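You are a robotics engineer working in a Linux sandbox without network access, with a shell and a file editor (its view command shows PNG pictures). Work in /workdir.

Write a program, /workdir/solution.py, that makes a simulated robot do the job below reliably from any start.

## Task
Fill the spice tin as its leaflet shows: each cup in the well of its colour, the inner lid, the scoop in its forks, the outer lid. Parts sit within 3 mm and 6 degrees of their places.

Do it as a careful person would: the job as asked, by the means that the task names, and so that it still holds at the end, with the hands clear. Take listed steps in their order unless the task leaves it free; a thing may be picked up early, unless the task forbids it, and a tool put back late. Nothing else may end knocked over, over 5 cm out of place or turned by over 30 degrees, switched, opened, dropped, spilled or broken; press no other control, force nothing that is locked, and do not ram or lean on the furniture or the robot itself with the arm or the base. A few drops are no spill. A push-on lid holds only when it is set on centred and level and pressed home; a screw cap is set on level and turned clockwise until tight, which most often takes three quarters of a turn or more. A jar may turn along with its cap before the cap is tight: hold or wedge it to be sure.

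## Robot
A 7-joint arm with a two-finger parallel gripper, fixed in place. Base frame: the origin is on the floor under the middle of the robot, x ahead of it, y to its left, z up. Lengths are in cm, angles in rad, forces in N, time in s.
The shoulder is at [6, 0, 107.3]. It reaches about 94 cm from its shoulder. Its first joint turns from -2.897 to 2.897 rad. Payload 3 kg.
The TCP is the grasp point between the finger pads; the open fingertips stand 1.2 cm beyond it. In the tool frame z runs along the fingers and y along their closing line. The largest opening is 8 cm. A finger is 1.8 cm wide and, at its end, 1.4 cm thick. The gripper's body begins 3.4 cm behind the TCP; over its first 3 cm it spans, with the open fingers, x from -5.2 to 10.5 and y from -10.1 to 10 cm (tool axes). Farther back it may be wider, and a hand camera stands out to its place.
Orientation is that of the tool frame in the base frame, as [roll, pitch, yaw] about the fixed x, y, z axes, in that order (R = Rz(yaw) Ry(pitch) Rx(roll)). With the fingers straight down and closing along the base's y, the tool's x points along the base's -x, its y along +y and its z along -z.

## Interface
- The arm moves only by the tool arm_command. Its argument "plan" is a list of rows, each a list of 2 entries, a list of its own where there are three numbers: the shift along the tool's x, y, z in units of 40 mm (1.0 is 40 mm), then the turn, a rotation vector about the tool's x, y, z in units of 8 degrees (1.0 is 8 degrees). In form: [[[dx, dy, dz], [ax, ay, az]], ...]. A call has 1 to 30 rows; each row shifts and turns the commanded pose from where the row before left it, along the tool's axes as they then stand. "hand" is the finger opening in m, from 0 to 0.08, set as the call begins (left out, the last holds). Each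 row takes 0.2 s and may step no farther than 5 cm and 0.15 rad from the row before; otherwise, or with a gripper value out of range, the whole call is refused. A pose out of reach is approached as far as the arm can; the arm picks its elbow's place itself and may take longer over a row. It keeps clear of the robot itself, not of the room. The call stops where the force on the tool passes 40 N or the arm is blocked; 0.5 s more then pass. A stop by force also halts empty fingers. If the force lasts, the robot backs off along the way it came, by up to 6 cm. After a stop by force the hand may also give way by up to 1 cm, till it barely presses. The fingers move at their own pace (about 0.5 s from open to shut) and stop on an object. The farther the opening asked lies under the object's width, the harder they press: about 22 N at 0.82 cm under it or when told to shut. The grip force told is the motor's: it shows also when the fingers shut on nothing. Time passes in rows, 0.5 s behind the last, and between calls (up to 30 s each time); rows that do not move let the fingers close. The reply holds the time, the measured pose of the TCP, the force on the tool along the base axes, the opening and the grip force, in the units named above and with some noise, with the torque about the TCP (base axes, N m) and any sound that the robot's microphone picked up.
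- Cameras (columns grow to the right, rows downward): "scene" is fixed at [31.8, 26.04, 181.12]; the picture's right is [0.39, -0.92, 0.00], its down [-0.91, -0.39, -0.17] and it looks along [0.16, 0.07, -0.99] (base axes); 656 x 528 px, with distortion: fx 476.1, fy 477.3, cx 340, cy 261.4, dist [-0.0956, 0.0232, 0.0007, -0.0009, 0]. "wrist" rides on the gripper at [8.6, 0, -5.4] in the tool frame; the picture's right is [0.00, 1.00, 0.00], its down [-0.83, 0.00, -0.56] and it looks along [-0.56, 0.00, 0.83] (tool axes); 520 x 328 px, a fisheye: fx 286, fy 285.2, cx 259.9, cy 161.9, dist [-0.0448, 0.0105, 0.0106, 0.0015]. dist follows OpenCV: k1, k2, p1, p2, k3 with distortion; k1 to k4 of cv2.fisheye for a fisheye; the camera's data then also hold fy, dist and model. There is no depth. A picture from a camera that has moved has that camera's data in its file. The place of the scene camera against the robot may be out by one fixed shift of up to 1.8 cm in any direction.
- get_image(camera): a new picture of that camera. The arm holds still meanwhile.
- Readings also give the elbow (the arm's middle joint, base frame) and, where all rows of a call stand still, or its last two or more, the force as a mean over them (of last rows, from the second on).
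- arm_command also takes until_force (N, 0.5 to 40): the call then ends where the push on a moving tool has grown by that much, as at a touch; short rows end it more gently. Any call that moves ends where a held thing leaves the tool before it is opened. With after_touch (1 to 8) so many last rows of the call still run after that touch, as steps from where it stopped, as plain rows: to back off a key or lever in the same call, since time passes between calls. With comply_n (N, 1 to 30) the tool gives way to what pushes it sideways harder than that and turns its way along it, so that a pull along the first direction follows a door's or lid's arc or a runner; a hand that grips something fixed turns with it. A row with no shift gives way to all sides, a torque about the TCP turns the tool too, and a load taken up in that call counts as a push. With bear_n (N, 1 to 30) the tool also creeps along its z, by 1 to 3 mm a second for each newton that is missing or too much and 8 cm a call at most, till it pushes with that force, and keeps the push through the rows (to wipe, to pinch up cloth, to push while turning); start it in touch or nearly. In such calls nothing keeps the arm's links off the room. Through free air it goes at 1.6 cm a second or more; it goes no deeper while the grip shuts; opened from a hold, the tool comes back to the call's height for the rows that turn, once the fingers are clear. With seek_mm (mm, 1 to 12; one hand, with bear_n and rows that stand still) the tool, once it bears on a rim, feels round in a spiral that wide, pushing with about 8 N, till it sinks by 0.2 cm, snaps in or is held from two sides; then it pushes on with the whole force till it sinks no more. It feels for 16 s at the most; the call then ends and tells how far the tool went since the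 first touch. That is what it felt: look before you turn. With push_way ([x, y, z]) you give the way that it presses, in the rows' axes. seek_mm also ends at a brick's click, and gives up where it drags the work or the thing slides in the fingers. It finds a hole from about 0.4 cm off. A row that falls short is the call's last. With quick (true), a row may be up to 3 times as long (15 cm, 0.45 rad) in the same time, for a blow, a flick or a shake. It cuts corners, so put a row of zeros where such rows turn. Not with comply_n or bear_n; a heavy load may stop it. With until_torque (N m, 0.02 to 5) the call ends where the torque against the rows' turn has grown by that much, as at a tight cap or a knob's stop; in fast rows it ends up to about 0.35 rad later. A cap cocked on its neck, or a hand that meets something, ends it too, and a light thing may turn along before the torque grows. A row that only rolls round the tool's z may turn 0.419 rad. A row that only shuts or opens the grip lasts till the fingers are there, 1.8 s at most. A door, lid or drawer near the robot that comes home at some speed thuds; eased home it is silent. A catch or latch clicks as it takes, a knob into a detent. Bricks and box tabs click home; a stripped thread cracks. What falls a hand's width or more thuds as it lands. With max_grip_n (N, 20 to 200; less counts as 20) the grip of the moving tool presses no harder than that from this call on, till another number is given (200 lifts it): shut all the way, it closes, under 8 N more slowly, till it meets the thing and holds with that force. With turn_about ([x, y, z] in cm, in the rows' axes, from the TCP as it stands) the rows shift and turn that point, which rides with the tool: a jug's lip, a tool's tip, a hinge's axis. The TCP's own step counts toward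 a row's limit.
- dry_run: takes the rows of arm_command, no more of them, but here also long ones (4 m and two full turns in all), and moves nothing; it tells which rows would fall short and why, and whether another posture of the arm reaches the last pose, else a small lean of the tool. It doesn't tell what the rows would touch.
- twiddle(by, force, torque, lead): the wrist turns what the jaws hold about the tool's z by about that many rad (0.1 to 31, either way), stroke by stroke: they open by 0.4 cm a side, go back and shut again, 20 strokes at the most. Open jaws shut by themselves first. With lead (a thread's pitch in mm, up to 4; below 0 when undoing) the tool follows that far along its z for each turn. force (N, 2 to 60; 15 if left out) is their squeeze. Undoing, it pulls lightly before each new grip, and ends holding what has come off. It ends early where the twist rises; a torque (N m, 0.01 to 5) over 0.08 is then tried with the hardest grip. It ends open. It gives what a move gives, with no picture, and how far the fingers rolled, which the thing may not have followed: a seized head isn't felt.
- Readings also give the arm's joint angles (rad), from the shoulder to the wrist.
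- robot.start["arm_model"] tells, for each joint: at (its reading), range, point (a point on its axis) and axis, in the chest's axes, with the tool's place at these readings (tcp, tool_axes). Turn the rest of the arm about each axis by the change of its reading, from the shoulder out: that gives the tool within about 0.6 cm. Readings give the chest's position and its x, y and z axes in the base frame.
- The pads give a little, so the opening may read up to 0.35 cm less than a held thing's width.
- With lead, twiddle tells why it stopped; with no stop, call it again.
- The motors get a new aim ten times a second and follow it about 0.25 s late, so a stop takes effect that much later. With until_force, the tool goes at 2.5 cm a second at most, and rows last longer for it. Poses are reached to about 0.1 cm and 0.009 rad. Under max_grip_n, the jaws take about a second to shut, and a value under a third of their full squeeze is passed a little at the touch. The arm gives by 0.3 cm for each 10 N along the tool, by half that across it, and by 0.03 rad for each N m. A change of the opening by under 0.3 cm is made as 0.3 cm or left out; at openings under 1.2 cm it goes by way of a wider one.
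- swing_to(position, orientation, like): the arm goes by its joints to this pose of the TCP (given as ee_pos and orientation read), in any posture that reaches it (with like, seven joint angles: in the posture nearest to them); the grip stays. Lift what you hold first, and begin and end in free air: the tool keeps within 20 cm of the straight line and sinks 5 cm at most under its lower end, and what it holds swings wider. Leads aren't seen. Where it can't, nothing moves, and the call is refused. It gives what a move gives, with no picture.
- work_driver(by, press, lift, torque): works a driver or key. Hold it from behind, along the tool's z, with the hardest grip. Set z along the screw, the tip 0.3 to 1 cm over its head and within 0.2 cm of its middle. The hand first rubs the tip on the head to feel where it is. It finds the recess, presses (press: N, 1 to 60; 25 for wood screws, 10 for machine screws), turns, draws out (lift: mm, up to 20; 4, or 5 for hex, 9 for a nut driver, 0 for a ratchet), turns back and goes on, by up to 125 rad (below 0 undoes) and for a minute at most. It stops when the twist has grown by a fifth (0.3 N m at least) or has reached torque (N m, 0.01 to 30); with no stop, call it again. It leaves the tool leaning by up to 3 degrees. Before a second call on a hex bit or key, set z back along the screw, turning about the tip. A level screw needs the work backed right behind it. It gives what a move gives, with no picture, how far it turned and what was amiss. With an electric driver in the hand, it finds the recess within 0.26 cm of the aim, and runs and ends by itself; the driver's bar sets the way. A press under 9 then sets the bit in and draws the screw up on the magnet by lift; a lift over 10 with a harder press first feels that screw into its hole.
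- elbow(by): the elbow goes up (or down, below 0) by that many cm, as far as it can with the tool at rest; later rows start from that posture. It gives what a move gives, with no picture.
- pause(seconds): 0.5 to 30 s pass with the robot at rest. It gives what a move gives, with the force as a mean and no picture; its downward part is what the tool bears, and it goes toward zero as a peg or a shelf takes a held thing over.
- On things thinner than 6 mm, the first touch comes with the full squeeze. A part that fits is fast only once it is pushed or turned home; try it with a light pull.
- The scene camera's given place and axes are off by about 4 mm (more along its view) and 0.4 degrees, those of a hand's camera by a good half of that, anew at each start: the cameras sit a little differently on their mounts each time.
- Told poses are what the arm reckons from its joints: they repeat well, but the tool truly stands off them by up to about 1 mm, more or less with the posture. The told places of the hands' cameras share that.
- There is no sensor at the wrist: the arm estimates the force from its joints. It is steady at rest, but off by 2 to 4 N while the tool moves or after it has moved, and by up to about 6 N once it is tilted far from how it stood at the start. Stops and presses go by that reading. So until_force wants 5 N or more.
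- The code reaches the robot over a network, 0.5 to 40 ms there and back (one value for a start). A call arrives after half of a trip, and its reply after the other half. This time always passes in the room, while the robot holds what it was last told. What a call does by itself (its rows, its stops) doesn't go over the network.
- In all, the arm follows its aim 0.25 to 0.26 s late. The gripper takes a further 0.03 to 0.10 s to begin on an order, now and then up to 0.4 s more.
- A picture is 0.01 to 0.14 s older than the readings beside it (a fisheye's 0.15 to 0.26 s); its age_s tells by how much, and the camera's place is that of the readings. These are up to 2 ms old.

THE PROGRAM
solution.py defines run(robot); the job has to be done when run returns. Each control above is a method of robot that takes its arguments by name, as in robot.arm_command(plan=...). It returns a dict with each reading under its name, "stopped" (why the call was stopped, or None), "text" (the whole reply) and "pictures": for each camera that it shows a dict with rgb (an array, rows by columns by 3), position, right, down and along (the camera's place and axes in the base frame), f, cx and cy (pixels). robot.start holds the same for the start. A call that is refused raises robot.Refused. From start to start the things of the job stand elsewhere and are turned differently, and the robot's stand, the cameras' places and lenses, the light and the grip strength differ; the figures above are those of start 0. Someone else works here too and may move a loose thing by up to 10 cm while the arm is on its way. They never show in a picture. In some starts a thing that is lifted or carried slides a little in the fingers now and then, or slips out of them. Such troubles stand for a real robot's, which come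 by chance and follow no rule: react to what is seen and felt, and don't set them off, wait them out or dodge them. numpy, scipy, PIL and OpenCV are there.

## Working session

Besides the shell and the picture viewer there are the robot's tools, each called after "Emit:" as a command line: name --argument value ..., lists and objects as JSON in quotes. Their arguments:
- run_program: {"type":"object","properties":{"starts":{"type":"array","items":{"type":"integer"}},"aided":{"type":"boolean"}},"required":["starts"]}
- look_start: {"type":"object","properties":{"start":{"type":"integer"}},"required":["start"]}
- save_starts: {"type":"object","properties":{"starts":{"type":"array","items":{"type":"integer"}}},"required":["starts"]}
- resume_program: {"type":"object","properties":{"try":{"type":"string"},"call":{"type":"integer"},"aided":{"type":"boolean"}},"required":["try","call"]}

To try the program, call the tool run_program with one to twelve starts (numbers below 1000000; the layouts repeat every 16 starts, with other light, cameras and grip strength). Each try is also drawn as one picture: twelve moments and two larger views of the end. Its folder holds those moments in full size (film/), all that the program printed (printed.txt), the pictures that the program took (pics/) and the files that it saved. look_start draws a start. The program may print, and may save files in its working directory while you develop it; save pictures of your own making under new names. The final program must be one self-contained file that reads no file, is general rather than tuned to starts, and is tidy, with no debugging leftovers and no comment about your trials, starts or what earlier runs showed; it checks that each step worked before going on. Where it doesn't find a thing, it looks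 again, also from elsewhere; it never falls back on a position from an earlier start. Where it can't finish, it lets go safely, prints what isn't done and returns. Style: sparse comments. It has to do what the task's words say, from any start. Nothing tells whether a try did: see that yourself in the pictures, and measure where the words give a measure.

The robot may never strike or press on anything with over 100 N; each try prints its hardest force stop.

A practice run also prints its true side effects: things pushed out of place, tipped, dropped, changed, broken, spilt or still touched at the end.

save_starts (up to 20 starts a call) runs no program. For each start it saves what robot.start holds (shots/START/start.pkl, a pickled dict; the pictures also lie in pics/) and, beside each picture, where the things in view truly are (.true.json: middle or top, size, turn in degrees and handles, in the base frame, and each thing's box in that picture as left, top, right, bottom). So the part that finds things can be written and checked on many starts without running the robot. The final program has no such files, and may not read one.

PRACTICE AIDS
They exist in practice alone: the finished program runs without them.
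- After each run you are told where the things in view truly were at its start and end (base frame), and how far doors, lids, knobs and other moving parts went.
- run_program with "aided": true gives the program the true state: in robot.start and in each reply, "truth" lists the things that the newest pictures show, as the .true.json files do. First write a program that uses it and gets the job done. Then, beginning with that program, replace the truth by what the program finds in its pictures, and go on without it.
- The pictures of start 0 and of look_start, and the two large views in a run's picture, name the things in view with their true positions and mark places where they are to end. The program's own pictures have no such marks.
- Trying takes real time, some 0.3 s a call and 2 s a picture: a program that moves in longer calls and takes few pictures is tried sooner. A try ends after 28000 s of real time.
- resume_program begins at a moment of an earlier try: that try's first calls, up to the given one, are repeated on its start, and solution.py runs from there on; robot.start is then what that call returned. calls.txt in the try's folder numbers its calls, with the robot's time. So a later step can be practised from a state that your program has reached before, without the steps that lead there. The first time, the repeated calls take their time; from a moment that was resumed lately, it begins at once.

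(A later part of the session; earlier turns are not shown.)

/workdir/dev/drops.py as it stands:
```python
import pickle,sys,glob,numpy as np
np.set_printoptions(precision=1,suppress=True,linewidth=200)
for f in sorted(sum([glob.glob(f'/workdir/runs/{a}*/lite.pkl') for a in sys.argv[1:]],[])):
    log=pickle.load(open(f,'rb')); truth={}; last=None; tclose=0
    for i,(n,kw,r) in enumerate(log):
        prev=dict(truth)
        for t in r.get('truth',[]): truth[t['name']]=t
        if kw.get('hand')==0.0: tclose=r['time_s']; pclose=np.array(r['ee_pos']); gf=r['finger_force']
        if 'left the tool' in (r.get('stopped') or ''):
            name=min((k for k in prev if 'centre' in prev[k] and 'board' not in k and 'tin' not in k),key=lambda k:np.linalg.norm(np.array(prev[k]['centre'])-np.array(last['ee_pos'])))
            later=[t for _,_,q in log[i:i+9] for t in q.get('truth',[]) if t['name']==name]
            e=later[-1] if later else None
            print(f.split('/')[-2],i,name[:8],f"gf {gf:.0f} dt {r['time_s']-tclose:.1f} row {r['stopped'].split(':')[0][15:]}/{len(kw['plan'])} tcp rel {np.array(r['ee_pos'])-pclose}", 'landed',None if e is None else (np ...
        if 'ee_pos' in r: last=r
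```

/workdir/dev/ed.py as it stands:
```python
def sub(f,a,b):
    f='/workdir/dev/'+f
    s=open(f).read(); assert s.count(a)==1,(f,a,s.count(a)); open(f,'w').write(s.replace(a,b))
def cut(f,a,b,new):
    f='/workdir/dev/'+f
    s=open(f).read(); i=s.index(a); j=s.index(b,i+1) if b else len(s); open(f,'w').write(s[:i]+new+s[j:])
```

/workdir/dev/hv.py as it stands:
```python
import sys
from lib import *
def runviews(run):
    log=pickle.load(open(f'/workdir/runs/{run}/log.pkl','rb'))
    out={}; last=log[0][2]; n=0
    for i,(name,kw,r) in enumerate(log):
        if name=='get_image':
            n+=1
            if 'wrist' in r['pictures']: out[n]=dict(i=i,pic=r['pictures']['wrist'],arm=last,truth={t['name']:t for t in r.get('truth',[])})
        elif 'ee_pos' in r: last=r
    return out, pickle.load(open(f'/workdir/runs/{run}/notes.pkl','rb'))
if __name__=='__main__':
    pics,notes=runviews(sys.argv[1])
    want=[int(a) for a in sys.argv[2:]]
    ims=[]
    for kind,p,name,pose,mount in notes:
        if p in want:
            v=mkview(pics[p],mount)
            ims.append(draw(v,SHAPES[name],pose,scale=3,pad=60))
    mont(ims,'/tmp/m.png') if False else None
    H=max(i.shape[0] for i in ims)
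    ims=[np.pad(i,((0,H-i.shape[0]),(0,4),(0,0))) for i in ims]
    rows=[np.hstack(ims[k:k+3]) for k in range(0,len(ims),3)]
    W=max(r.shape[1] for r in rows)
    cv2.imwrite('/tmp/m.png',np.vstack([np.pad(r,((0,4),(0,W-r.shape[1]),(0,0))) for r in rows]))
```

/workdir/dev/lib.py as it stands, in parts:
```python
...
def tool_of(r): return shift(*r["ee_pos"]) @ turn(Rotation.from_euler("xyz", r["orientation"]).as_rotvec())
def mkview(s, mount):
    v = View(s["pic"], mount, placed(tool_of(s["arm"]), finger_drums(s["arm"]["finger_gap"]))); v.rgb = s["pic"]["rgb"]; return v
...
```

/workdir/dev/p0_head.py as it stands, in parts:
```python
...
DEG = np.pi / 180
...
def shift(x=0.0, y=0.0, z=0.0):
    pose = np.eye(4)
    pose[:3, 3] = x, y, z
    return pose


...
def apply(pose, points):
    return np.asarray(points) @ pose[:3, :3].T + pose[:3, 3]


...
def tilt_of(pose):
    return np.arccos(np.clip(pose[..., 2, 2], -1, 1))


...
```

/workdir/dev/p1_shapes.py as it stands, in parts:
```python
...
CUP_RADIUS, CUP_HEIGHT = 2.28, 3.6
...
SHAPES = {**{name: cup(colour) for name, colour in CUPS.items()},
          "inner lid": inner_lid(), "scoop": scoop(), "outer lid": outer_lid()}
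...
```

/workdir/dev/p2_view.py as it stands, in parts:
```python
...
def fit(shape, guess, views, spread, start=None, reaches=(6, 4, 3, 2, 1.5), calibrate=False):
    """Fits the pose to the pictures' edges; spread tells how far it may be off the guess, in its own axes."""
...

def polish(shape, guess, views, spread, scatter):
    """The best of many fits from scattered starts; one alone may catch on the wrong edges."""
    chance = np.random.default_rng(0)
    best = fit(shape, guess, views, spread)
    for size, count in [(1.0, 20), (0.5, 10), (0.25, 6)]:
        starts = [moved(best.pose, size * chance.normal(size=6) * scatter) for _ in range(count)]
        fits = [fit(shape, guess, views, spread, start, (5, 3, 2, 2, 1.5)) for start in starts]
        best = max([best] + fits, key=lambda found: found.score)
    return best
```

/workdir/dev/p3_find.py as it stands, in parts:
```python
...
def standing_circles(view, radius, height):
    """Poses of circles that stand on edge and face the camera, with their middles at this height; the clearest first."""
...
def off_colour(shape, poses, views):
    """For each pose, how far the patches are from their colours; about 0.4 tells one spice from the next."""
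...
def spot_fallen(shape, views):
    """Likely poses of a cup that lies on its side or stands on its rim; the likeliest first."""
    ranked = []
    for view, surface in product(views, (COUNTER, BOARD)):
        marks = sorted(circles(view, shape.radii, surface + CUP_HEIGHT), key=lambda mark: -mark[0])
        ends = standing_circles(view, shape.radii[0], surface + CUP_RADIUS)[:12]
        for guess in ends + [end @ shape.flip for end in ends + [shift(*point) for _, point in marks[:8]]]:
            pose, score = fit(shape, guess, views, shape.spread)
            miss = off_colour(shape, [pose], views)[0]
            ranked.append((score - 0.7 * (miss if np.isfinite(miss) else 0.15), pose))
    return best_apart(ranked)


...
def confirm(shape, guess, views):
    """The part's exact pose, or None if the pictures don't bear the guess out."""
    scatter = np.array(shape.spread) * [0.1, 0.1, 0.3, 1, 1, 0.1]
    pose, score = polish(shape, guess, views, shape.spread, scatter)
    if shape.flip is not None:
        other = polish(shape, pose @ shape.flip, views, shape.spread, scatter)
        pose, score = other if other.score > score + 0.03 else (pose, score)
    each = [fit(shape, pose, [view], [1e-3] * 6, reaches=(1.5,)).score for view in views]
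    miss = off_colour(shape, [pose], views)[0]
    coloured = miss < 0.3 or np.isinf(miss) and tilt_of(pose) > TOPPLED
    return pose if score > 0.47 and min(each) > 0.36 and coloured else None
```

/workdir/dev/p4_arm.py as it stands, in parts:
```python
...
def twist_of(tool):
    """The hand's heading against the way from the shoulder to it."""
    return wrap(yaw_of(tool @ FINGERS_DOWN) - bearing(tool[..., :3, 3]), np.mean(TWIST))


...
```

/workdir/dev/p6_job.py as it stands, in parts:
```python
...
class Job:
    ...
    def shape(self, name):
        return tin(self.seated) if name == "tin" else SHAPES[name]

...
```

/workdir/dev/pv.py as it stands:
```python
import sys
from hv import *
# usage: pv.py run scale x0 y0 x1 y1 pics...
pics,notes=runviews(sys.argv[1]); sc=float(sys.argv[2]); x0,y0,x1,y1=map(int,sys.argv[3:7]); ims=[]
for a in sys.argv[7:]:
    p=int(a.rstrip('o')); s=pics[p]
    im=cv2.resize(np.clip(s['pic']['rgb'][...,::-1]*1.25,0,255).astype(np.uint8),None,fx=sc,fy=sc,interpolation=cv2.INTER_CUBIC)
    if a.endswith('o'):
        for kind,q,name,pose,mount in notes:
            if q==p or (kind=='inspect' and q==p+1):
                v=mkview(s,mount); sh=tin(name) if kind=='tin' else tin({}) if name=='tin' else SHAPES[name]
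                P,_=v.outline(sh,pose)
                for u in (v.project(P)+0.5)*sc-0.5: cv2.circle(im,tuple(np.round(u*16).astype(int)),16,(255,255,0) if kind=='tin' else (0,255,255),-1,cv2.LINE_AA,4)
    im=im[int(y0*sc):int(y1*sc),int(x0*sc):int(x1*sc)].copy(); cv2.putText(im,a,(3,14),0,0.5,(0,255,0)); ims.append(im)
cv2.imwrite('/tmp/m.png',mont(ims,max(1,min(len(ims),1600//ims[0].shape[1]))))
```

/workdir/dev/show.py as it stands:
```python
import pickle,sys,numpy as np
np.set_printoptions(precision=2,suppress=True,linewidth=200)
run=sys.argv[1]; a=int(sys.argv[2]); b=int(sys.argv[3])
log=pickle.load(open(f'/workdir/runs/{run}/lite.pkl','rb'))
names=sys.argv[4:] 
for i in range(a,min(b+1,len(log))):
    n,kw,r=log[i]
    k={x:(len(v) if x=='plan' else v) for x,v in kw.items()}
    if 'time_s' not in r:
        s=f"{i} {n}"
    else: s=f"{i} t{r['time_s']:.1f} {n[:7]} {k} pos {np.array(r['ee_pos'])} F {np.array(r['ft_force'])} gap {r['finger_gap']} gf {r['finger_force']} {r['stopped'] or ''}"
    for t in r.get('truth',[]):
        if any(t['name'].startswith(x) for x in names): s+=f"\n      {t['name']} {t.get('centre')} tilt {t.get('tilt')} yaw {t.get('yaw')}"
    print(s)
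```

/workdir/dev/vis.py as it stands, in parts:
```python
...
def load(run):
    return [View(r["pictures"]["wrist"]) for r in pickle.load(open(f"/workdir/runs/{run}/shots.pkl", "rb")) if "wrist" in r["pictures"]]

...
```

```bash
cd /workdir && tail -n +3 runs/020_start0/debug.txt | head -36 | cut -c1-200; echo; tail -n +3 runs/020_start5/debug.txt | head -70 | cut -c1-200; python dev/drops.py 020
```

```text
[26 p12] inspect turmeric cup true [55.9, 7.4, 76.6] err [-0.   -0.05 -0.03] tilt 0.9/0 score 0.72/0.63
[26 p12]   grasp turmeric cup [ 0.42 -0.   -0.97] lean 44 twist 23 stretch 58.5
[35 p14]   hand tool in part [ 0.43  0.06 -0.98] rot [ 0.01 44.58  0.01] score 0.70 gap 4.51 true [55.9, 7.3, 76.6] err [-0.01 -0.05  0.02] tilt 0.9/0
[38 p15]   hand tool in part [ 0.43  0.04 -0.94] rot [ 0.03 44.14  0.01] score 0.78 gap 4.51 true [55.7, 7.4, 83.0] err [ 0.17 -0.06  0.  ] tilt 63.5/63
[40 p15]   lower height 0.02 twist 6 stretch 36.8 off [0.05 0.02] F [1.4, 1.0, 2.5]
[44 p15] ======== toppled turmeric cup
[50 p18] inspect turmeric cup NONE score 0.70/0.78
[58 p21] swing [ 0.68 -0.57 -0.75  2.56 -0.43  1.06  0.35] [-0.12 -0.42  0.01  2.58  0.    0.98 -0.  ] None [ 0.02 -0.02 -0.04]
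[64 p24] fallen turmeric cup true [53.4, 4.9, 76.3] err [ 0.06 -0.08  0.02] tilt 90.3/90 score 0.64/0.49
[64 p24]   no grasp
[64 p24]   grasp turmeric cup [ 0.89 -0.   -1.18] lean 22 twist -15 stretch 34.4
[73 p26]   hand tool in part [ 0.97  0.04 -1.11] rot [-0.02 67.5  -0.01] score 0.73 gap 4.55 true [53.4, 4.8, 76.3] err [ 0.13 -0.04 -0.09] tilt 89.3/91
[74 p26] SOUND ['heard: thud', 'stopped in row 7: the held thing left the tool; the commanded pose is now the measured one']
[75 p26] SOUND ['heard: thud']
[79 p26] swing [ 2.3   0.66 -2.26  2.55  0.56  1.12 -0.45] [ 0.11 -0.41 -0.    2.58 -0.01  0.98  0.01] None [0.03 0.01 0.04]
[85 p29] inspect turmeric cup NONE score 0.49/0.73
[91 p32] fallen turmeric cup NONE score 0.49/0.73
[106 p39] survey {'tin': 1, 'turm': 1, 'chil': 1, 'card': 1, 'salt': 1, 'cumi': 3, 'must': 2, 'rose': 1, 'inne': 2, 'scoo': 3, 'oute': 1} best in tin: [] wrong: ['turmeric cup']
[113 p42] inspect turmeric cup NONE score 0.49/0.73
[121 p45] swing [ 0.42 -0.49 -0.55  2.57 -0.29  1.01  0.24] [-0.17 -0.42  0.01  2.58  0.01  0.98 -0.  ] None [-0.01 -0.01 -0.02]
[121 p45] TROUBLE in inspect_fallen a place is out of sight
[130 p48] inspect turmeric cup NONE score 0.49/0.73
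[136 p51] TROUBLE in inspect_fallen a place is out of sight
[145 p54] inspect turmeric cup NONE score 0.49/0.73
[151 p57] fallen turmeric cup NONE score 0.49/0.73
[165 p64] survey {'tin': 1, 'turm': 1, 'chil': 1, 'card': 1, 'salt': 3, 'cumi': 2, 'must': 3, 'rose': 2, 'inne': 1, 'scoo': 3, 'oute': 1} best in tin: ['turmeric cup'] wrong: ['turmeric cup']
[183 p73] inspect turmeric cup NONE score 0.49/0.73
[191 p76] swing [ 0.62 -0.56 -0.73  2.56 -0.42  1.05  0.34] [-0.16 -0.42  0.01  2.58  0.    0.98 -0.  ] None [-0.04  0.01  0.01]
[191 p76] TROUBLE in inspect_fallen a place is out of sight
[212 p85] inspect turmeric cup NONE score 0.49/0.73
[230 p94] fallen turmeric cup NONE score 0.33/0.30
[244 p101] survey {'tin': 1, 'turm': 1, 'chil': 1, 'card': 2, 'salt': 2, 'cumi': 1, 'must': 3, 'rose': 1, 'inne': 1, 'scoo': 3, 'oute': 1} best in tin: [] wrong: ['turmeric cup']
[262 p110] inspect turmeric cup NONE score 0.33/0.30
[274 p116] fallen turmeric cup NONE score 0.33/0.30
[288 p123] survey {'tin': 1, 'turm': 1, 'chil': 1, 'card': 1, 'salt': 3, 'cumi': 2, 'must': 3, 'rose': 1, 'inne': 1, 'scoo': 3, 'oute': 1} best in tin: [] wrong: ['turmeric cup']
[306 p132] inspect turmeric cup NONE score 0.33/0.30

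[26 p12] inspect turmeric cup true [57.0, 19.8, 76.6] err [ 0.04  0.06 -0.03] tilt 1.1/0 score 0.63/0.56
[26 p12]   grasp turmeric cup [ 0.42 -0.   -0.57] lean 44 twist -2 stretch 63.8
[35 p14]   hand tool in part [ 0.5  -0.01 -0.69] rot [ 0.02 45.13  0.01] score 0.63 gap 4.52 true [57.0, 19.8, 76.6] err [-0.02  0.02  0.07] tilt 1.0/0
[38 p15]   hand tool in part [ 0.48 -0.02 -0.6 ] rot [ 0.03 43.28  0.01] score 0.79 gap 4.52 true [57.2, 19.8, 83.0] err [-0.07  0.04 -0.02] tilt 62.0/63
[40 p15]   lower height 0.02 twist -37 stretch 41.6 off [ 0.11 -0.03] F [-1.7, 1.1, 0.4]
[44 p15] ======== toppled turmeric cup
[50 p18] inspect turmeric cup NONE score 0.63/0.79
[61 p22] swing [ 2.59  0.73 -2.18  2.54  0.63  1.17 -0.51] [ 0.47 -0.42  0.01  2.58  0.01  0.98 -0.01] None [ 0.01 -0.01  0.03]
[65 p24] fallen turmeric cup true [55.6, 20.2, 77.1] err [0.06 0.08 0.01] tilt 90.2/90 score 0.61/0.44
[65 p24]   no grasp
[65 p24]   grasp turmeric cup [ 0.9   0.   -1.21] lean 18 twist -38 stretch 41.4
[74 p26]   hand tool in part [ 0.9  -0.02 -1.28] rot [ 0.02 72.79  0.01] score 0.83 gap 4.49 true [55.6, 20.2, 77.1] err [ 0.03  0.04 -0.02] tilt 90.8/90
[77 p27]   hand tool in part [ 0.93 -0.01 -1.26] rot [ 0.02 72.38  0.02] score 0.80 gap 4.49 true [55.6, 20.3, 82.8] err [ 0.   -0.03  0.01] tilt 25.6/26
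[79 p27]   lower height -0.23 twist -7 stretch 63.6 off [-0.05  0.04] F [-0.9, 0.0, 2.6]
[87 p29] inspect turmeric cup true [56.1, 20.4, 76.6] err [ 0.05  0.   -0.05] tilt 1.0/0 score 0.55/0.51
[87 p29]   grasp turmeric cup [ 0.   0.  -0.8] lean 0 twist 5 stretch 46.2
[96 p31]   hand tool in part [ 0.05 -0.01 -0.86] rot [-0.04  0.03 -0.  ] score 0.69 gap 4.49 true [56.1, 20.4, 76.6] err [ 0.02 -0.01 -0.01] tilt 0.1/0
[99 p32]   hand tool in part [ 0.09 -0.01 -0.87] rot [-0.02 -0.07 -0.  ] score 0.66 gap 4.49 true [52.5, 43.8, 82.1] err [-0.05 -0.01  0.  ] tilt 0.1/0
[99 p32]   tin true [52.4, 43.7, 76.4] err [0.02 0.04 0.01] tilt 0.2/0 dyaw -0.2 score 0.63
[101 p33]   hand tool in part [ 0.09 -0.02 -0.87] rot [ 0.05  0.19 -0.  ] score 0.76 gap 4.49 true [52.5, 43.8, 78.4] err [-0.03 -0.04  0.01] tilt 0.3/0
[105 p33]   lower height -0.03 twist -7 stretch 56.0 off [0.08 0.05] F [-0.6, -0.3, 1.7]
[113 p35] inspect turmeric cup true [52.5, 43.8, 76.2] err [-0.01  0.04  0.01] tilt 1.0/0 score 0.58/0.54
[113 p35]   tin true [52.5, 43.8, 76.4] err [-0.04 -0.01  0.03] tilt 0.1/0 dyaw -0.2 score 0.66
[113 p35]   in place True [0.02 0.   0.01] [  0.82  -0.57 -36.8 ]
[117 p37] inspect chilli cup true [11.8, 52.4, 76.6] err [ 0.01  0.06 -0.05] tilt 1.5/0 score 0.72/0.55
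[117 p37]   grasp chilli cup [ 0.42  0.   -0.97] lean 44 twist 13 stretch 61.5
[126 p39]   hand tool in part [ 0.43 -0.03 -1.  ] rot [ 0.03 44.35  0.01] score 0.82 gap 4.46 true [11.8, 52.4, 76.6] err [-0.04 -0.02 -0.01] tilt 0.5/0
[129 p40]   hand tool in part [ 0.43 -0.01 -1.01] rot [ 0.02 43.94  0.01] score 0.85 gap 4.46 true [11.7, 52.4, 83.0] err [ 0.04  0.02 -0.  ] tilt 63.3/63
[131 p40]   lower height 0.09 twist -24 stretch 39.5 off [0.03 0.03] F [0.0, 0.5, 1.2]
[141 p43] inspect chilli cup NONE score 0.82/0.85
[154 p49] fallen chilli cup true [10.7, 51.5, 77.1] err [-0.03 -0.01 -0.01] tilt 92.0/91 score 0.57/0.45
[154 p49]   grasp chilli cup [ 0.45  0.   -1.8 ] lean 42 twist -25 stretch 58.4
[165 p51]   hand tool in part [ 0.07  0.   -1.93] rot [ -0.05 133.01  -0.12] score 0.52 gap 4.55 true [10.6, 51.5, 77.1] err [-0.   -0.07  0.35] tilt 92.3/92
[168 p52]   hand tool in part [ 0.08 -0.   -1.91] rot [ -0.04 133.28  -0.09] score 0.59 gap 4.55 true [10.9, 51.7, 82.8] err [-0.23 -0.21  0.09] tilt 154.3/153
[170 p52]   lower height 0.07 twist -40 stretch 39.8 off [-0.    0.02] F [0.0, -0.6, 0.8]
[174 p52] ======== toppled chilli cup
[180 p55] inspect chilli cup NONE score 0.52/0.59
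[188 p58] swing [ 1.84 -0.49 -0.56  2.57 -0.3   1.02  0.24] [ 1.22 -0.41  0.03  2.58  0.01  0.98 -0.01] None [ 0.   -0.01 -0.05]
[194 p61] fallen chilli cup true [9.1, 50.4, 76.3] err [0.03 0.01 0.03] tilt 165.5/166 score 0.62/0.47
[194 p61]   no grasp
[194 p61]   grasp chilli cup [-0.47  0.   -2.97] lean 38 twist -26 stretch 56.4
[203 p63]   hand tool in part [-0.48  0.01 -2.92] rot [  -0.01 -124.44    0.01] score 0.75 gap 4.49 true [9.1, 50.3, 76.3] err [0.06 0.14 0.  ] tilt 161.9/166
[204 p63] SOUND ['stopped in row 5: the held thing left the tool; the commanded pose is now the measured one']
[213 p66] inspect chilli cup NONE score 0.47/0.75
[226 p72] fallen chilli cup true [9.3, 49.7, 76.3] err [-0.01  0.08 -0.03] tilt 167.0/168 score 0.63/0.47
[226 p72]   no grasp
[226 p72]   grasp chilli cup [-0.47  0.   -2.97] lean 40 twist -24 stretch 56.5
[235 p74]   hand tool in part [-0.46 -0.01 -2.97] rot [   0.02 -124.99   -0.03] score 0.72 gap 4.46 true [9.3, 49.7, 76.3] err [-0.02  0.14 -0.06] tilt 163.9/167
[238 p75]   hand tool in part [-0.44  0.01 -2.96] rot [  -0.02 -126.24    0.05] score 0.71 gap 4.46 true [9.3, 49.7, 82.7] err [-0.01  0.03  0.02] tilt 104.5/107
[240 p75]   lower height 0.25 twist -27 stretch 36.2 off [ 0.02 -0.03] F [-0.4, -0.7, 1.2]
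[246 p75] swing [ 2.44 -0.64 -0.86  2.54 -0.53  1.11  0.42] [ 1.48 -0.42  0.04  2.58  0.02  0.98 -0.01] None [ 0.   -0.03  0.04]
[252 p78] inspect chilli cup NONE score 0.72/0.71
[265 p84] fallen chilli cup NONE score 0.72/0.71
[280 p91] survey {'tin': 1, 'chil': 1, 'card': 1, 'salt': 1, 'cumi': 2, 'must': 2, 'rose': 1, 'inne': 1, 'scoo': 3, 'oute': 1} best in tin: [] wrong: []
[286 p94] inspect chilli cup NONE score 0.72/0.71
[305 p103] fallen chilli cup NONE score 0.61/0.51
[319 p110] survey {'tin': 1, 'chil': 1, 'card': 1, 'salt': 3, 'cumi': 2, 'must': 2, 'rose': 2, 'inne': 1, 'scoo': 3, 'oute': 1} best in tin: [] wrong: []
[325 p113] inspect chilli cup NONE score 0.61/0.51
[336 p117] swing [ 1.66 -0.52 -0.64  2.57 -0.35  1.03  0.28] [ 0.98 -0.42  0.01  2.58  0.01  0.98 -0.01] None [-0.04  0.01 -0.04]
[340 p119] fallen chilli cup NONE score 0.61/0.51
020_start0 74 turmeric gf 22 dt 1.8 row 7/10 tcp rel [-0.   0.1  6. ] landed (array([-35.8, 116.7]), 1.8, 0)
020_start5 204 chilli c gf 39 dt 1.6 row 5/10 tcp rel [-0.1 -0.   5. ] landed (array([ 0.2, -0.8]), 76.3, 168)
```

```bash
cd /workdir/dev && python pv.py 020_start5 1 0 0 520 328 79 80 81 82 83 84 && python show.py 020_start5 240 266 chilli | grep -B1 chilli | cut -c1-150 | tail -12
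```

```text
261 get_image
      chilli cup [8.6, 49.5, 76.3] tilt 90 yaw 149.0
262 t565.0 arm_com {'plan': 18} pos [42.44 48.62 87.72] F [-0.6 -0.5  0.9] gap 7.95 gf 0.0 
      chilli cup [8.6, 49.5, 76.3] tilt 90 yaw 149.0
263 get_image
      chilli cup [8.6, 49.5, 76.3] tilt 90 yaw 149.0
264 t569.1 arm_com {'plan': 18} pos [47.46 48.6  87.79] F [-0.9 -0.2  1.3] gap 7.95 gf 0.0 
      chilli cup [8.6, 49.5, 76.3] tilt 90 yaw 149.0
265 get_image
      chilli cup [8.6, 49.5, 76.3] tilt 90 yaw 149.0
266 t579.4 arm_com {'plan': 30} pos [ -4.71  40.5  103.8 ] F [-1.4 -0.4  0. ] gap 7.95 gf 0.0 
      chilli cup [8.6, 49.5, 76.3] tilt 90 yaw 149.0
```

View /tmp/m.png

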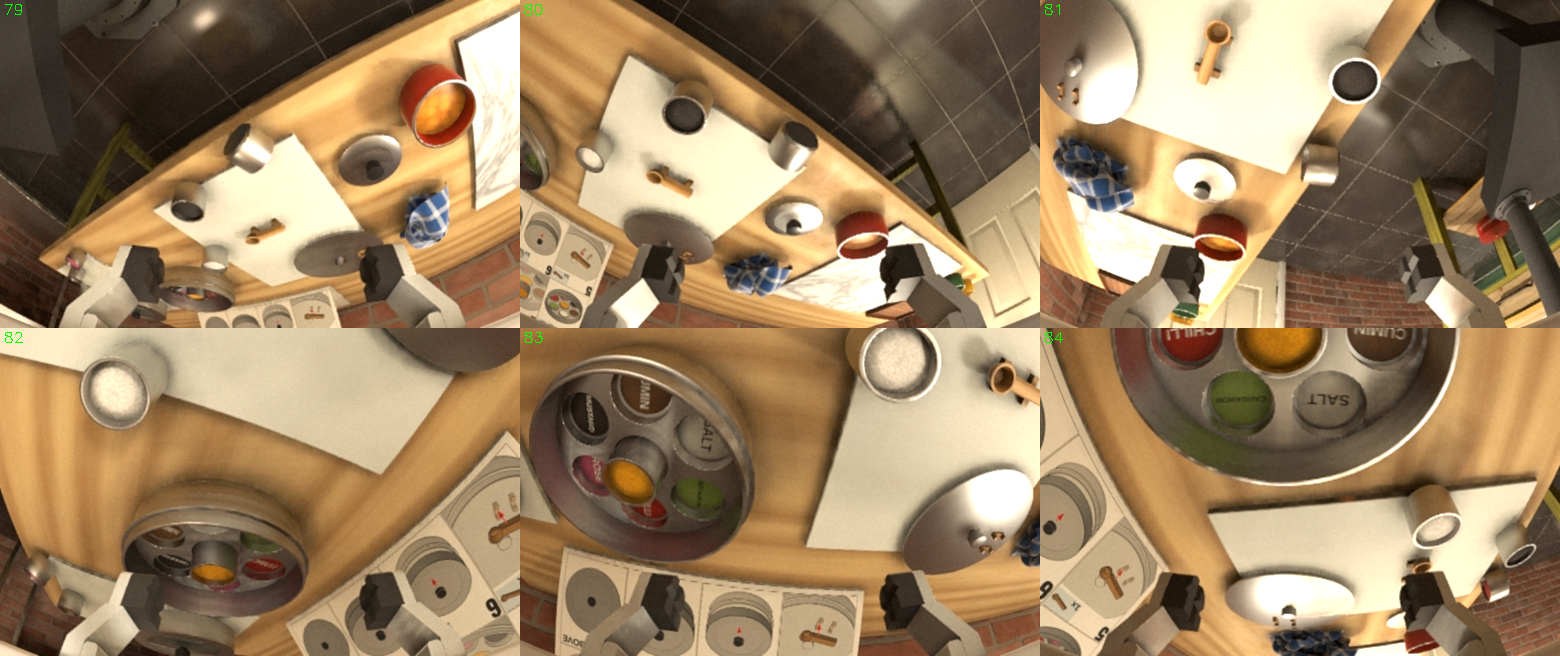

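```bash
cd /workdir/dev && cat > t40.py <<'E'
from hv import *
import time
def tpose(t): return np.array(t['centre'])
cases=[]
for run in ['019_start0','019_start5','020_start0','020_start5']:
    pics,notes=runviews(run); mount=notes[0][4]
    dbg=open(f'/workdir/runs/{run}/debug.txt').read().splitlines()
    ps=sorted(pics)
    for p in ps:
        if p+2 in pics:
            T=[tool_of(pics[q]['arm']) for q in (p,p+1,p+2)]
            tw=[twist_of(t)/DEG for t in T]
            if -95<tw[0]<-70 and abs(tw[1])<5 and 70<tw[2]<95:
                fallen=[t for q in (p,p+1,p+2) for t in pics[q]['truth'].values() if t['name'].endswith('cup') and t['tilt']>45]
                if fallen:
                    cases.append((run,p,fallen[0],mount,[pics[q] for q in (p,p+1,p+2)]))
seen=set(); out=[]
for c in cases:
    key=(c[0],tuple(np.round(c[2]['centre'])),tuple(np.round(np.array(c[4][1]['arm']['ee_pos'])/3)))
    if key not in seen: seen.add(key); out.append(c)
pickle.dump(out,open('/workdir/dev/fallen.pkl','wb')); print(len(out))
E
python t40.py; cat > t41.py <<'E'
from hv import *
from multiprocessing import Pool
C=pickle.load(open('fallen.pkl','rb'))
def one(c):
    run,p,t,mount,S=c; V=[mkview(s,mount) for s in S]; sh=SHAPES[t['name']]
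    P=spot_fallen(sh,V); s=f"{run} p{p} z{S[1]['arm']['ee_pos'][2]:.0f} {t['name'][:5]} {t['centre']} t{t['tilt']}:"
    for q in P[:4]:
        d=np.linalg.norm(apply(q,[0,0,-1.8])-t['centre']); each=[fit(sh,q,[v],[1e-3]*6,reaches=(1.5,)).score for v in V]
        s+=f"\n     d{d:.1f} t{tilt_of(q)/DEG:.0f} z{apply(q,[0,0,-1.8])[2]:.1f} sc {fit(sh,q,V,[1e-3]*6,reaches=(1.5,)).score:.2f} {np.array(each)} col {off_colour(sh,[q],V)[0]:.2f}"
    return s
with Pool(2) as p: print("\n".join(p.map(one,C)))
E
time OMP_NUM_THREADS=1 OPENBLAS_NUM_THREADS=1 python t41.py
```

```text
19
019_start0 p19 z97 turme [55.0, 7.2, 77.1] t91:
     d0.1 t91 z77.1 sc 0.52 [0.46 0.63 0.49] col 0.16
     d8.4 t162 z76.5 sc 0.53 [0.45 0.56 0.57] col inf
     d15.9 t179 z76.8 sc 0.51 [0.54 0.52 0.46] col inf
     d21.5 t176 z76.8 sc 0.47 [0.44 0.41 0.54] col inf
019_start0 p22 z88 turme [55.0, 7.2, 77.1] t91:
     d0.1 t91 z77.1 sc 0.52 [0.45 0.72 0.41] col 0.13
     d15.8 t177 z76.8 sc 0.49 [0.57 0.49 0.39] col inf
     d8.5 t165 z76.3 sc 0.46 [0.38 0.42 0.59] col inf
     d0.4 t86 z76.7 sc 0.37 [0.32 0.54 0.25] col inf
019_start0 p49 z97 chill [41.5, 41.3, 77.1] t90:
     d0.1 t90 z77.1 sc 0.61 [0.65 0.61 0.56] col 0.10
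     d20.1 t175 z76.7 sc 0.61 [0.   0.64 0.58] col inf
     d13.7 t179 z76.7 sc 0.58 [0.55 0.59 0.62] col inf
     d16.8 t178 z76.2 sc 0.45 [0.38 0.41 0.67] col inf
019_start5 p19 z97 turme [55.8, 20.1, 77.1] t91:
     d9.6 t177 z76.7 sc 0.55 [0.61 0.49 0.55] col inf
     d9.8 t167 z76.4 sc 0.56 [0.41 0.65 0.61] col inf
     d0.1 t90 z77.1 sc 0.58 [0.62 0.59 0.5 ] col 0.23
     d20.2 t173 z76.8 sc 0.42 [0.39 0.41 0.46] col inf
019_start5 p22 z88 turme [55.8, 20.1, 77.1] t91:
     d0.0 t91 z77.1 sc 0.55 [0.58 0.61 0.45] col 0.17
     d9.6 t175 z76.6 sc 0.52 [0.53 0.45 0.63] col inf
     d9.8 t166 z76.3 sc 0.49 [0.33 0.61 0.51] col inf
     d0.2 t92 z77.0 sc 0.43 [0.37 0.48 0.43] col inf
019_start5 p31 z97 turme [56.0, 20.1, 77.1] t90:
     d9.5 t176 z76.8 sc 0.55 [0.62 0.6  0.43] col inf
     d0.1 t90 z77.1 sc 0.57 [0.62 0.6  0.47] col 0.21
     d10.0 t166 z76.4 sc 0.53 [0.4  0.59 0.61] col inf
     d0.3 t95 z77.1 sc 0.45 [0.38 0.51 0.46] col inf
019_start5 p127 z97 turme [56.1, 18.9, 77.1] t91:
     d0.1 t91 z77.1 sc 0.58 [0.6  0.6  0.53] col 0.22
     d9.4 t167 z76.4 sc 0.54 [0.44 0.58 0.59] col inf
     d8.2 t177 z76.8 sc 0.52 [0.45 0.55 0.54] col inf
     d19.4 t178 z76.9 sc 0.48 [0.53 0.41 0.48] col inf
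019_start5 p130 z88 turme [56.1, 18.9, 77.1] t91:
     d0.1 t91 z77.1 sc 0.59 [0.63 0.68 0.44] col 0.18
     d8.4 t175 z76.7 sc 0.49 [0.49 0.48 0.51] col inf
     d9.4 t166 z76.3 sc 0.49 [0.32 0.65 0.5 ] col inf
     d0.1 t91 z77.0 sc 0.42 [0.37 0.49 0.4 ] col inf
020_start0 p19 z97 turme [53.4, 4.9, 76.3] t90:
     d17.7 t179 z76.7 sc 0.52 [0.53 0.46 0.56] col inf
     d0.1 t91 z76.4 sc 0.50 [0.5  0.57 0.44] col 0.16
     d7.8 t160 z76.3 sc 0.44 [0.28 0.46 0.58] col inf
     d21.3 t174 z76.8 sc 0.43 [0.45 0.34 0.5 ] col inf
020_start0 p22 z88 turme [53.4, 4.9, 76.3] t90:
     d0.1 t90 z76.3 sc 0.64 [0.55 0.74 0.63] col 0.13
     d7.8 t164 z76.3 sc 0.49 [0.39 0.47 0.61] col inf
     d0.1 t89 z76.4 sc 0.49 [0.47 0.54 0.44] col inf
     d17.6 t178 z76.8 sc 0.47 [0.53 0.46 0.42] col inf
020_start5 p19 z97 turme [55.6, 20.2, 77.1] t90:
     d9.6 t177 z76.8 sc 0.57 [0.61 0.58 0.52] col inf
     d0.1 t90 z77.1 sc 0.57 [0.62 0.59 0.51] col 0.20
     d9.8 t172 z76.2 sc 0.50 [0.44 0.65 0.44] col inf
     d20.4 t174 z76.8 sc 0.43 [0.41 0.46 0.41] col inf
020_start5 p22 z88 turme [55.6, 20.2, 77.1] t90:
     d0.1 t90 z77.1 sc 0.60 [0.66 0.64 0.5 ] col 0.15
     d9.7 t176 z76.6 sc 0.55 [0.51 0.53 0.69] col inf
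     d9.7 t166 z76.3 sc 0.48 [0.31 0.61 0.53] col inf
     d0.1 t90 z77.1 sc 0.43 [0.47 0.44 0.4 ] col inf
020_start5 p44 z97 chill [10.7, 51.5, 77.1] t91:
     d11.7 t176 z76.7 sc 0.56 [0.53 0.57 0.59] col inf
     d0.0 t92 z77.1 sc 0.53 [0.59 0.57 0.42] col 0.20
     d24.1 t165 z75.9 sc 0.38 [0.36 0.4  0.  ] col inf
     d0.2 t86 z77.1 sc 0.37 [0.36 0.28 0.44] col inf
020_start5 p47 z88 chill [10.7, 51.5, 77.1] t91:
     d0.0 t92 z77.1 sc 0.56 [0.57 0.6  0.5 ] col 0.20
     d11.6 t179 z76.8 sc 0.51 [0.41 0.61 0.51] col inf
     d0.1 t90 z77.1 sc 0.38 [0.4  0.34 0.41] col inf
     d19.3 t162 z75.9 sc 0.36 [0.24 0.4  0.48] col inf
020_start5 p56 z97 chill [9.1, 50.4, 76.3] t166:
     d0.1 t165 z76.4 sc 0.62 [0.63 0.67 0.57] col inf
     d12.2 t176 z76.7 sc 0.56 [0.54 0.57 0.57] col inf
     d25.0 t178 z76.9 sc 0.53 [0.41 0.65 0.  ] col inf
     d19.1 t165 z76.6 sc 0.35 [0.29 0.35 0.42] col inf
020_start5 p59 z88 chill [9.1, 50.4, 76.3] t166:
     d0.0 t166 z76.3 sc 0.61 [0.63 0.64 0.57] col inf
     d12.1 t179 z76.7 sc 0.50 [0.36 0.61 0.5 ] col inf
     d25.9 t94 z76.3 sc 0.39 [0.36 0.45 0.  ] col inf
     d13.2 t99 z77.0 sc 0.31 [0.17 0.46 0.17] col inf
020_start5 p70 z88 chill [9.3, 49.7, 76.3] t168:
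     d0.1 t167 z76.3 sc 0.63 [0.63 0.65 0.62] col inf
     d11.6 t179 z76.8 sc 0.54 [0.47 0.63 0.47] col inf
     d25.8 t93 z76.3 sc 0.37 [0.37 0.37 0.  ] col inf
     d20.5 t164 z75.8 sc 0.36 [0.3  0.31 0.59] col inf
020_start5 p82 z88 chill [8.6, 49.5, 76.3] t90:
     d25.6 t179 z76.6 sc 0.52 [0.55 0.55 0.47] col inf
     d44.3 t179 z76.2 sc 0.44 [0.4  0.4  0.61] col inf
     d44.0 t178 z75.5 sc 0.32 [0.17 0.44 0.  ] col inf
020_start5 p98 z88 chill [8.6, 49.5, 76.3] t90:
     d0.1 t90 z76.3 sc 0.60 [0.56 0.   0.67] col 0.23
     d0.2 t91 z76.2 sc 0.49 [0.48 0.   0.49] col inf
real	0m40.787s
user	1m16.978s
sys	0m2.019s
```

```bash
cd /workdir/dev && python - <<'E'
from ed import *
sub('p3_find.py','''        ends = standing_circles(view, shape.radii[0], surface + CUP_RADIUS)[:12]
        for guess in ends + [end @ shape.flip for end in ends + [shift(*point) for _, point in marks[:8]]]:
            pose, score = fit(shape, guess, views, shape.spread)
''','''        ends = standing_circles(view, shape.radii[0], surface + CUP_RADIUS)[:12]
        for guess in ends + [shift(*point) for _, point in marks[:8]]:
            pose, score = best_of(fit(shape, start, views, shape.spread) for start in (guess, guess @ shape.flip))
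''')
sub('p2_view.py','''def polish(''','''def best_of(fits):
    return max(fits, key=lambda found: found.score)


def polish(''')
sub('p2_view.py','''        fits = [fit(shape, guess, views, spread, start, (5, 3, 2, 2, 1.5)) for start in starts]
        best = max([best] + fits, key=lambda found: found.score)
''','''        best = best_of([best] + [fit(shape, guess, views, spread, start, (5, 3, 2, 2, 1.5)) for start in starts])
''')
sub('p3_find.py','''    each = [fit(shape, pose, [view], [1e-3] * 6, reaches=(1.5,)).score for view in views]
''','''    each = sorted(fit(shape, pose, [view], [1e-3] * 6, reaches=(1.5,)).score for view in views)
''')
sub('p3_find.py','min(each) > 0.36','min(each[-2:]) > 0.36')
E
sed -i 's/P\[:4\]/P[:2]/' t41.py; time OMP_NUM_THREADS=1 OPENBLAS_NUM_THREADS=1 python t41.py;  python pv.py 020_start5 1 0 0 520 328 98 99 100 101 102 103
```

```text
019_start0 p19 z97 turme [55.0, 7.2, 77.1] t91:
     d0.1 t91 z77.1 sc 0.52 [0.46 0.63 0.49] col 0.16
     d21.4 t173 z76.8 sc 0.40 [0.4  0.31 0.49] col inf
019_start0 p22 z88 turme [55.0, 7.2, 77.1] t91:
     d0.1 t91 z77.1 sc 0.52 [0.45 0.72 0.41] col 0.13
     d21.4 t88 z76.3 sc 0.33 [0.26 0.29 0.47] col inf
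019_start0 p49 z97 chill [41.5, 41.3, 77.1] t90:
     d0.1 t90 z77.1 sc 0.61 [0.65 0.61 0.56] col 0.10
     d14.5 t179 z76.0 sc 0.40 [0.28 0.21 0.72] col inf
019_start5 p19 z97 turme [55.8, 20.1, 77.1] t91:
     d0.1 t90 z77.1 sc 0.58 [0.62 0.59 0.5 ] col 0.23
     d20.1 t171 z76.7 sc 0.41 [0.39 0.36 0.49] col inf
019_start5 p22 z88 turme [55.8, 20.1, 77.1] t91:
     d0.0 t91 z77.1 sc 0.55 [0.58 0.61 0.45] col 0.17
     d9.6 t169 z76.4 sc 0.31 [0.38 0.27 0.27] col inf
019_start5 p31 z97 turme [56.0, 20.1, 77.1] t90:
     d0.1 t90 z77.1 sc 0.57 [0.62 0.6  0.47] col 0.21
     d10.1 t176 z76.2 sc 0.39 [0.6  0.31 0.26] col inf
019_start5 p127 z97 turme [56.1, 18.9, 77.1] t91:
     d0.1 t91 z77.1 sc 0.58 [0.6  0.6  0.53] col 0.22
     d19.1 t171 z76.8 sc 0.39 [0.37 0.35 0.46] col inf
019_start5 p130 z88 turme [56.1, 18.9, 77.1] t91:
     d0.1 t91 z77.1 sc 0.59 [0.63 0.68 0.44] col 0.18
     d8.1 t172 z76.3 sc 0.39 [0.38 0.26 0.55] col inf
020_start0 p19 z97 turme [53.4, 4.9, 76.3] t90:
     d0.1 t91 z76.4 sc 0.50 [0.5  0.57 0.44] col 0.16
     d21.3 t174 z76.8 sc 0.43 [0.45 0.34 0.5 ] col inf
020_start0 p22 z88 turme [53.4, 4.9, 76.3] t90:
     d0.1 t90 z76.3 sc 0.64 [0.55 0.74 0.63] col 0.13
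     d0.3 t89 z76.5 sc 0.34 [0.25 0.37 0.42] col inf
020_start5 p19 z97 turme [55.6, 20.2, 77.1] t90:
     d0.1 t90 z77.1 sc 0.57 [0.62 0.59 0.51] col 0.20
     d20.4 t172 z76.7 sc 0.40 [0.37 0.39 0.44] col inf
020_start5 p22 z88 turme [55.6, 20.2, 77.1] t90:
     d0.1 t90 z77.1 sc 0.60 [0.66 0.64 0.5 ] col 0.15
     d21.0 t97 z76.4 sc 0.35 [0.35 0.33 0.  ] col inf
020_start5 p44 z97 chill [10.7, 51.5, 77.1] t91:
     d0.0 t92 z77.1 sc 0.53 [0.59 0.57 0.42] col 0.20
     d11.5 t179 z76.1 sc 0.44 [0.34 0.34 0.62] col inf
020_start5 p47 z88 chill [10.7, 51.5, 77.1] t91:
     d0.0 t92 z77.1 sc 0.56 [0.57 0.6  0.5 ] col 0.20
     d11.8 t178 z76.4 sc 0.36 [0.33 0.44 0.26] col inf
020_start5 p56 z97 chill [9.1, 50.4, 76.3] t166:
     d0.1 t165 z76.4 sc 0.62 [0.63 0.67 0.57] col inf
     d25.0 t178 z76.9 sc 0.53 [0.41 0.65 0.  ] col inf
020_start5 p59 z88 chill [9.1, 50.4, 76.3] t166:
     d0.0 t166 z76.3 sc 0.61 [0.63 0.64 0.57] col inf
     d25.9 t94 z76.3 sc 0.39 [0.36 0.45 0.  ] col inf
020_start5 p70 z88 chill [9.3, 49.7, 76.3] t168:
     d0.1 t167 z76.3 sc 0.63 [0.63 0.65 0.62] col inf
     d25.8 t93 z76.3 sc 0.37 [0.37 0.37 0.  ] col inf
020_start5 p82 z88 chill [8.6, 49.5, 76.3] t90:
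     d44.3 t179 z76.2 sc 0.44 [0.4  0.4  0.61] col inf
     d25.8 t178 z76.1 sc 0.36 [0.54 0.33 0.18] col inf
020_start5 p98 z88 chill [8.6, 49.5, 76.3] t90:
     d0.1 t90 z76.3 sc 0.60 [0.56 0.   0.67] col 0.23
     d0.2 t91 z76.2 sc 0.49 [0.48 0.   0.49] col inf
real	0m47.677s
user	1m27.996s
sys	0m1.998s
```

View /tmp/m.png

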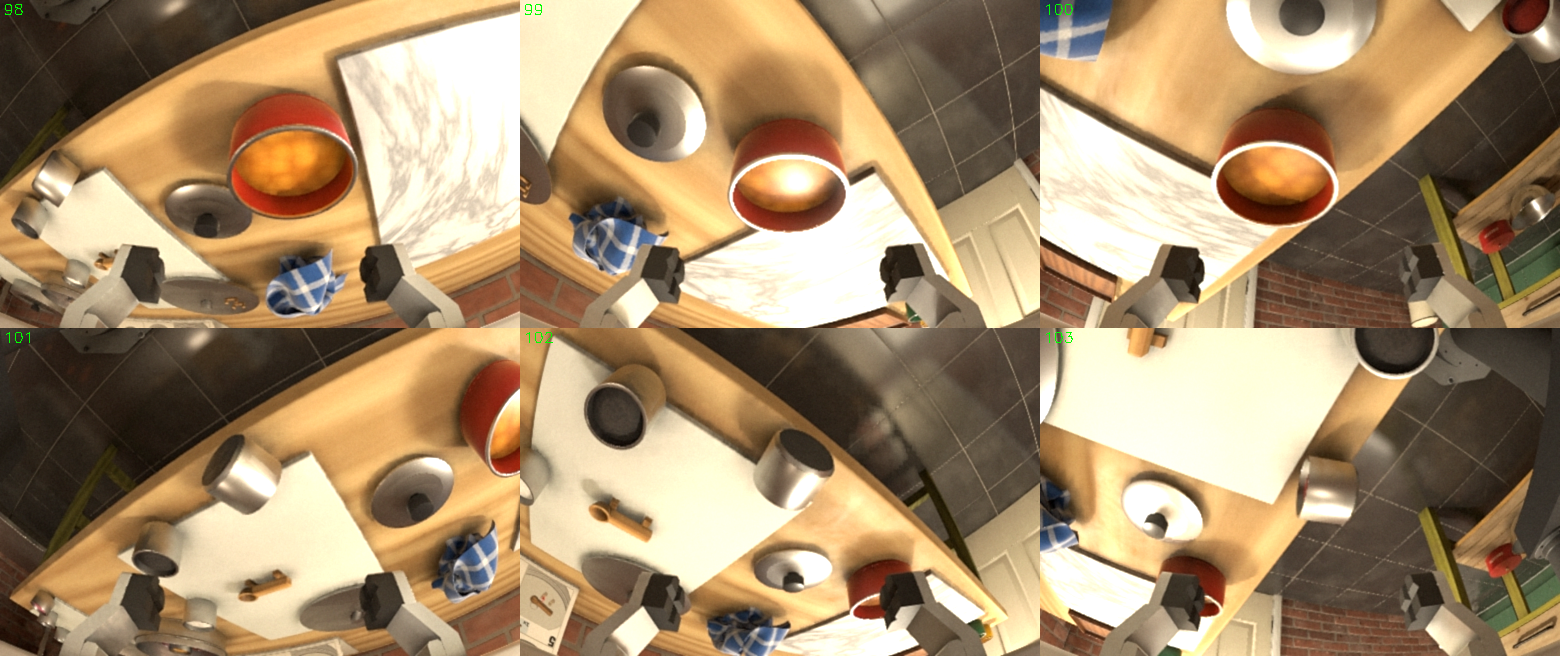

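```bash
cd /workdir/dev && python - <<'E'
from hv import *
C=pickle.load(open('fallen.pkl','rb'))
pics,notes=runviews('020_start5'); mount=notes[0][4]
t=[t for q in pics if q>78 for t in pics[q]['truth'].values() if t['name']=='chilli cup'][0]
C=[('020_start5',p,t,mount,[pics[q] for q in (p,p+1,p+2)]) for p in (79,95,101,114,117)]+C
pickle.dump(C,open('fallen.pkl','wb'))
E
sed -i 's/P\[:2\]/P[:3]/; s/p.map(one,C)/p.map(one,C[:int(sys.argv[1])])/' t41.py; time OMP_NUM_THREADS=1 OPENBLAS_NUM_THREADS=1 python t41.py 5
```

```text
020_start5 p79 z97 chill [8.6, 49.5, 76.3] t90:
     d34.8 t111 z75.8 sc 0.33 [0.31 0.35 0.  ] col inf
     d25.1 t91 z75.9 sc 0.31 [0.27 0.36 0.  ] col inf
020_start5 p95 z97 chill [8.6, 49.5, 76.3] t90:
     d25.4 t178 z76.9 sc 0.57 [0.48 0.65 0.  ] col inf
     d34.3 t95 z76.5 sc 0.31 [0.25 0.36 0.  ] col inf
020_start5 p101 z88 chill [8.6, 49.5, 76.3] t90:
     d26.7 t96 z76.2 sc 0.36 [0.32 0.44 0.  ] col inf
020_start5 p114 z97 chill [8.6, 49.5, 76.3] t90:
     d34.9 t113 z75.7 sc 0.35 [0.3  0.39 0.  ] col inf
020_start5 p117 z88 chill [8.6, 49.5, 76.3] t90:
     d25.6 t179 z76.7 sc 0.54 [0.56 0.59 0.49] col inf
     d44.4 t177 z76.2 sc 0.38 [0.36 0.34 0.55] col inf
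     d25.5 t91 z77.1 sc 0.32 [0.   0.34 0.31] col inf
real	0m13.945s
user	0m23.216s
sys	0m0.690s
```

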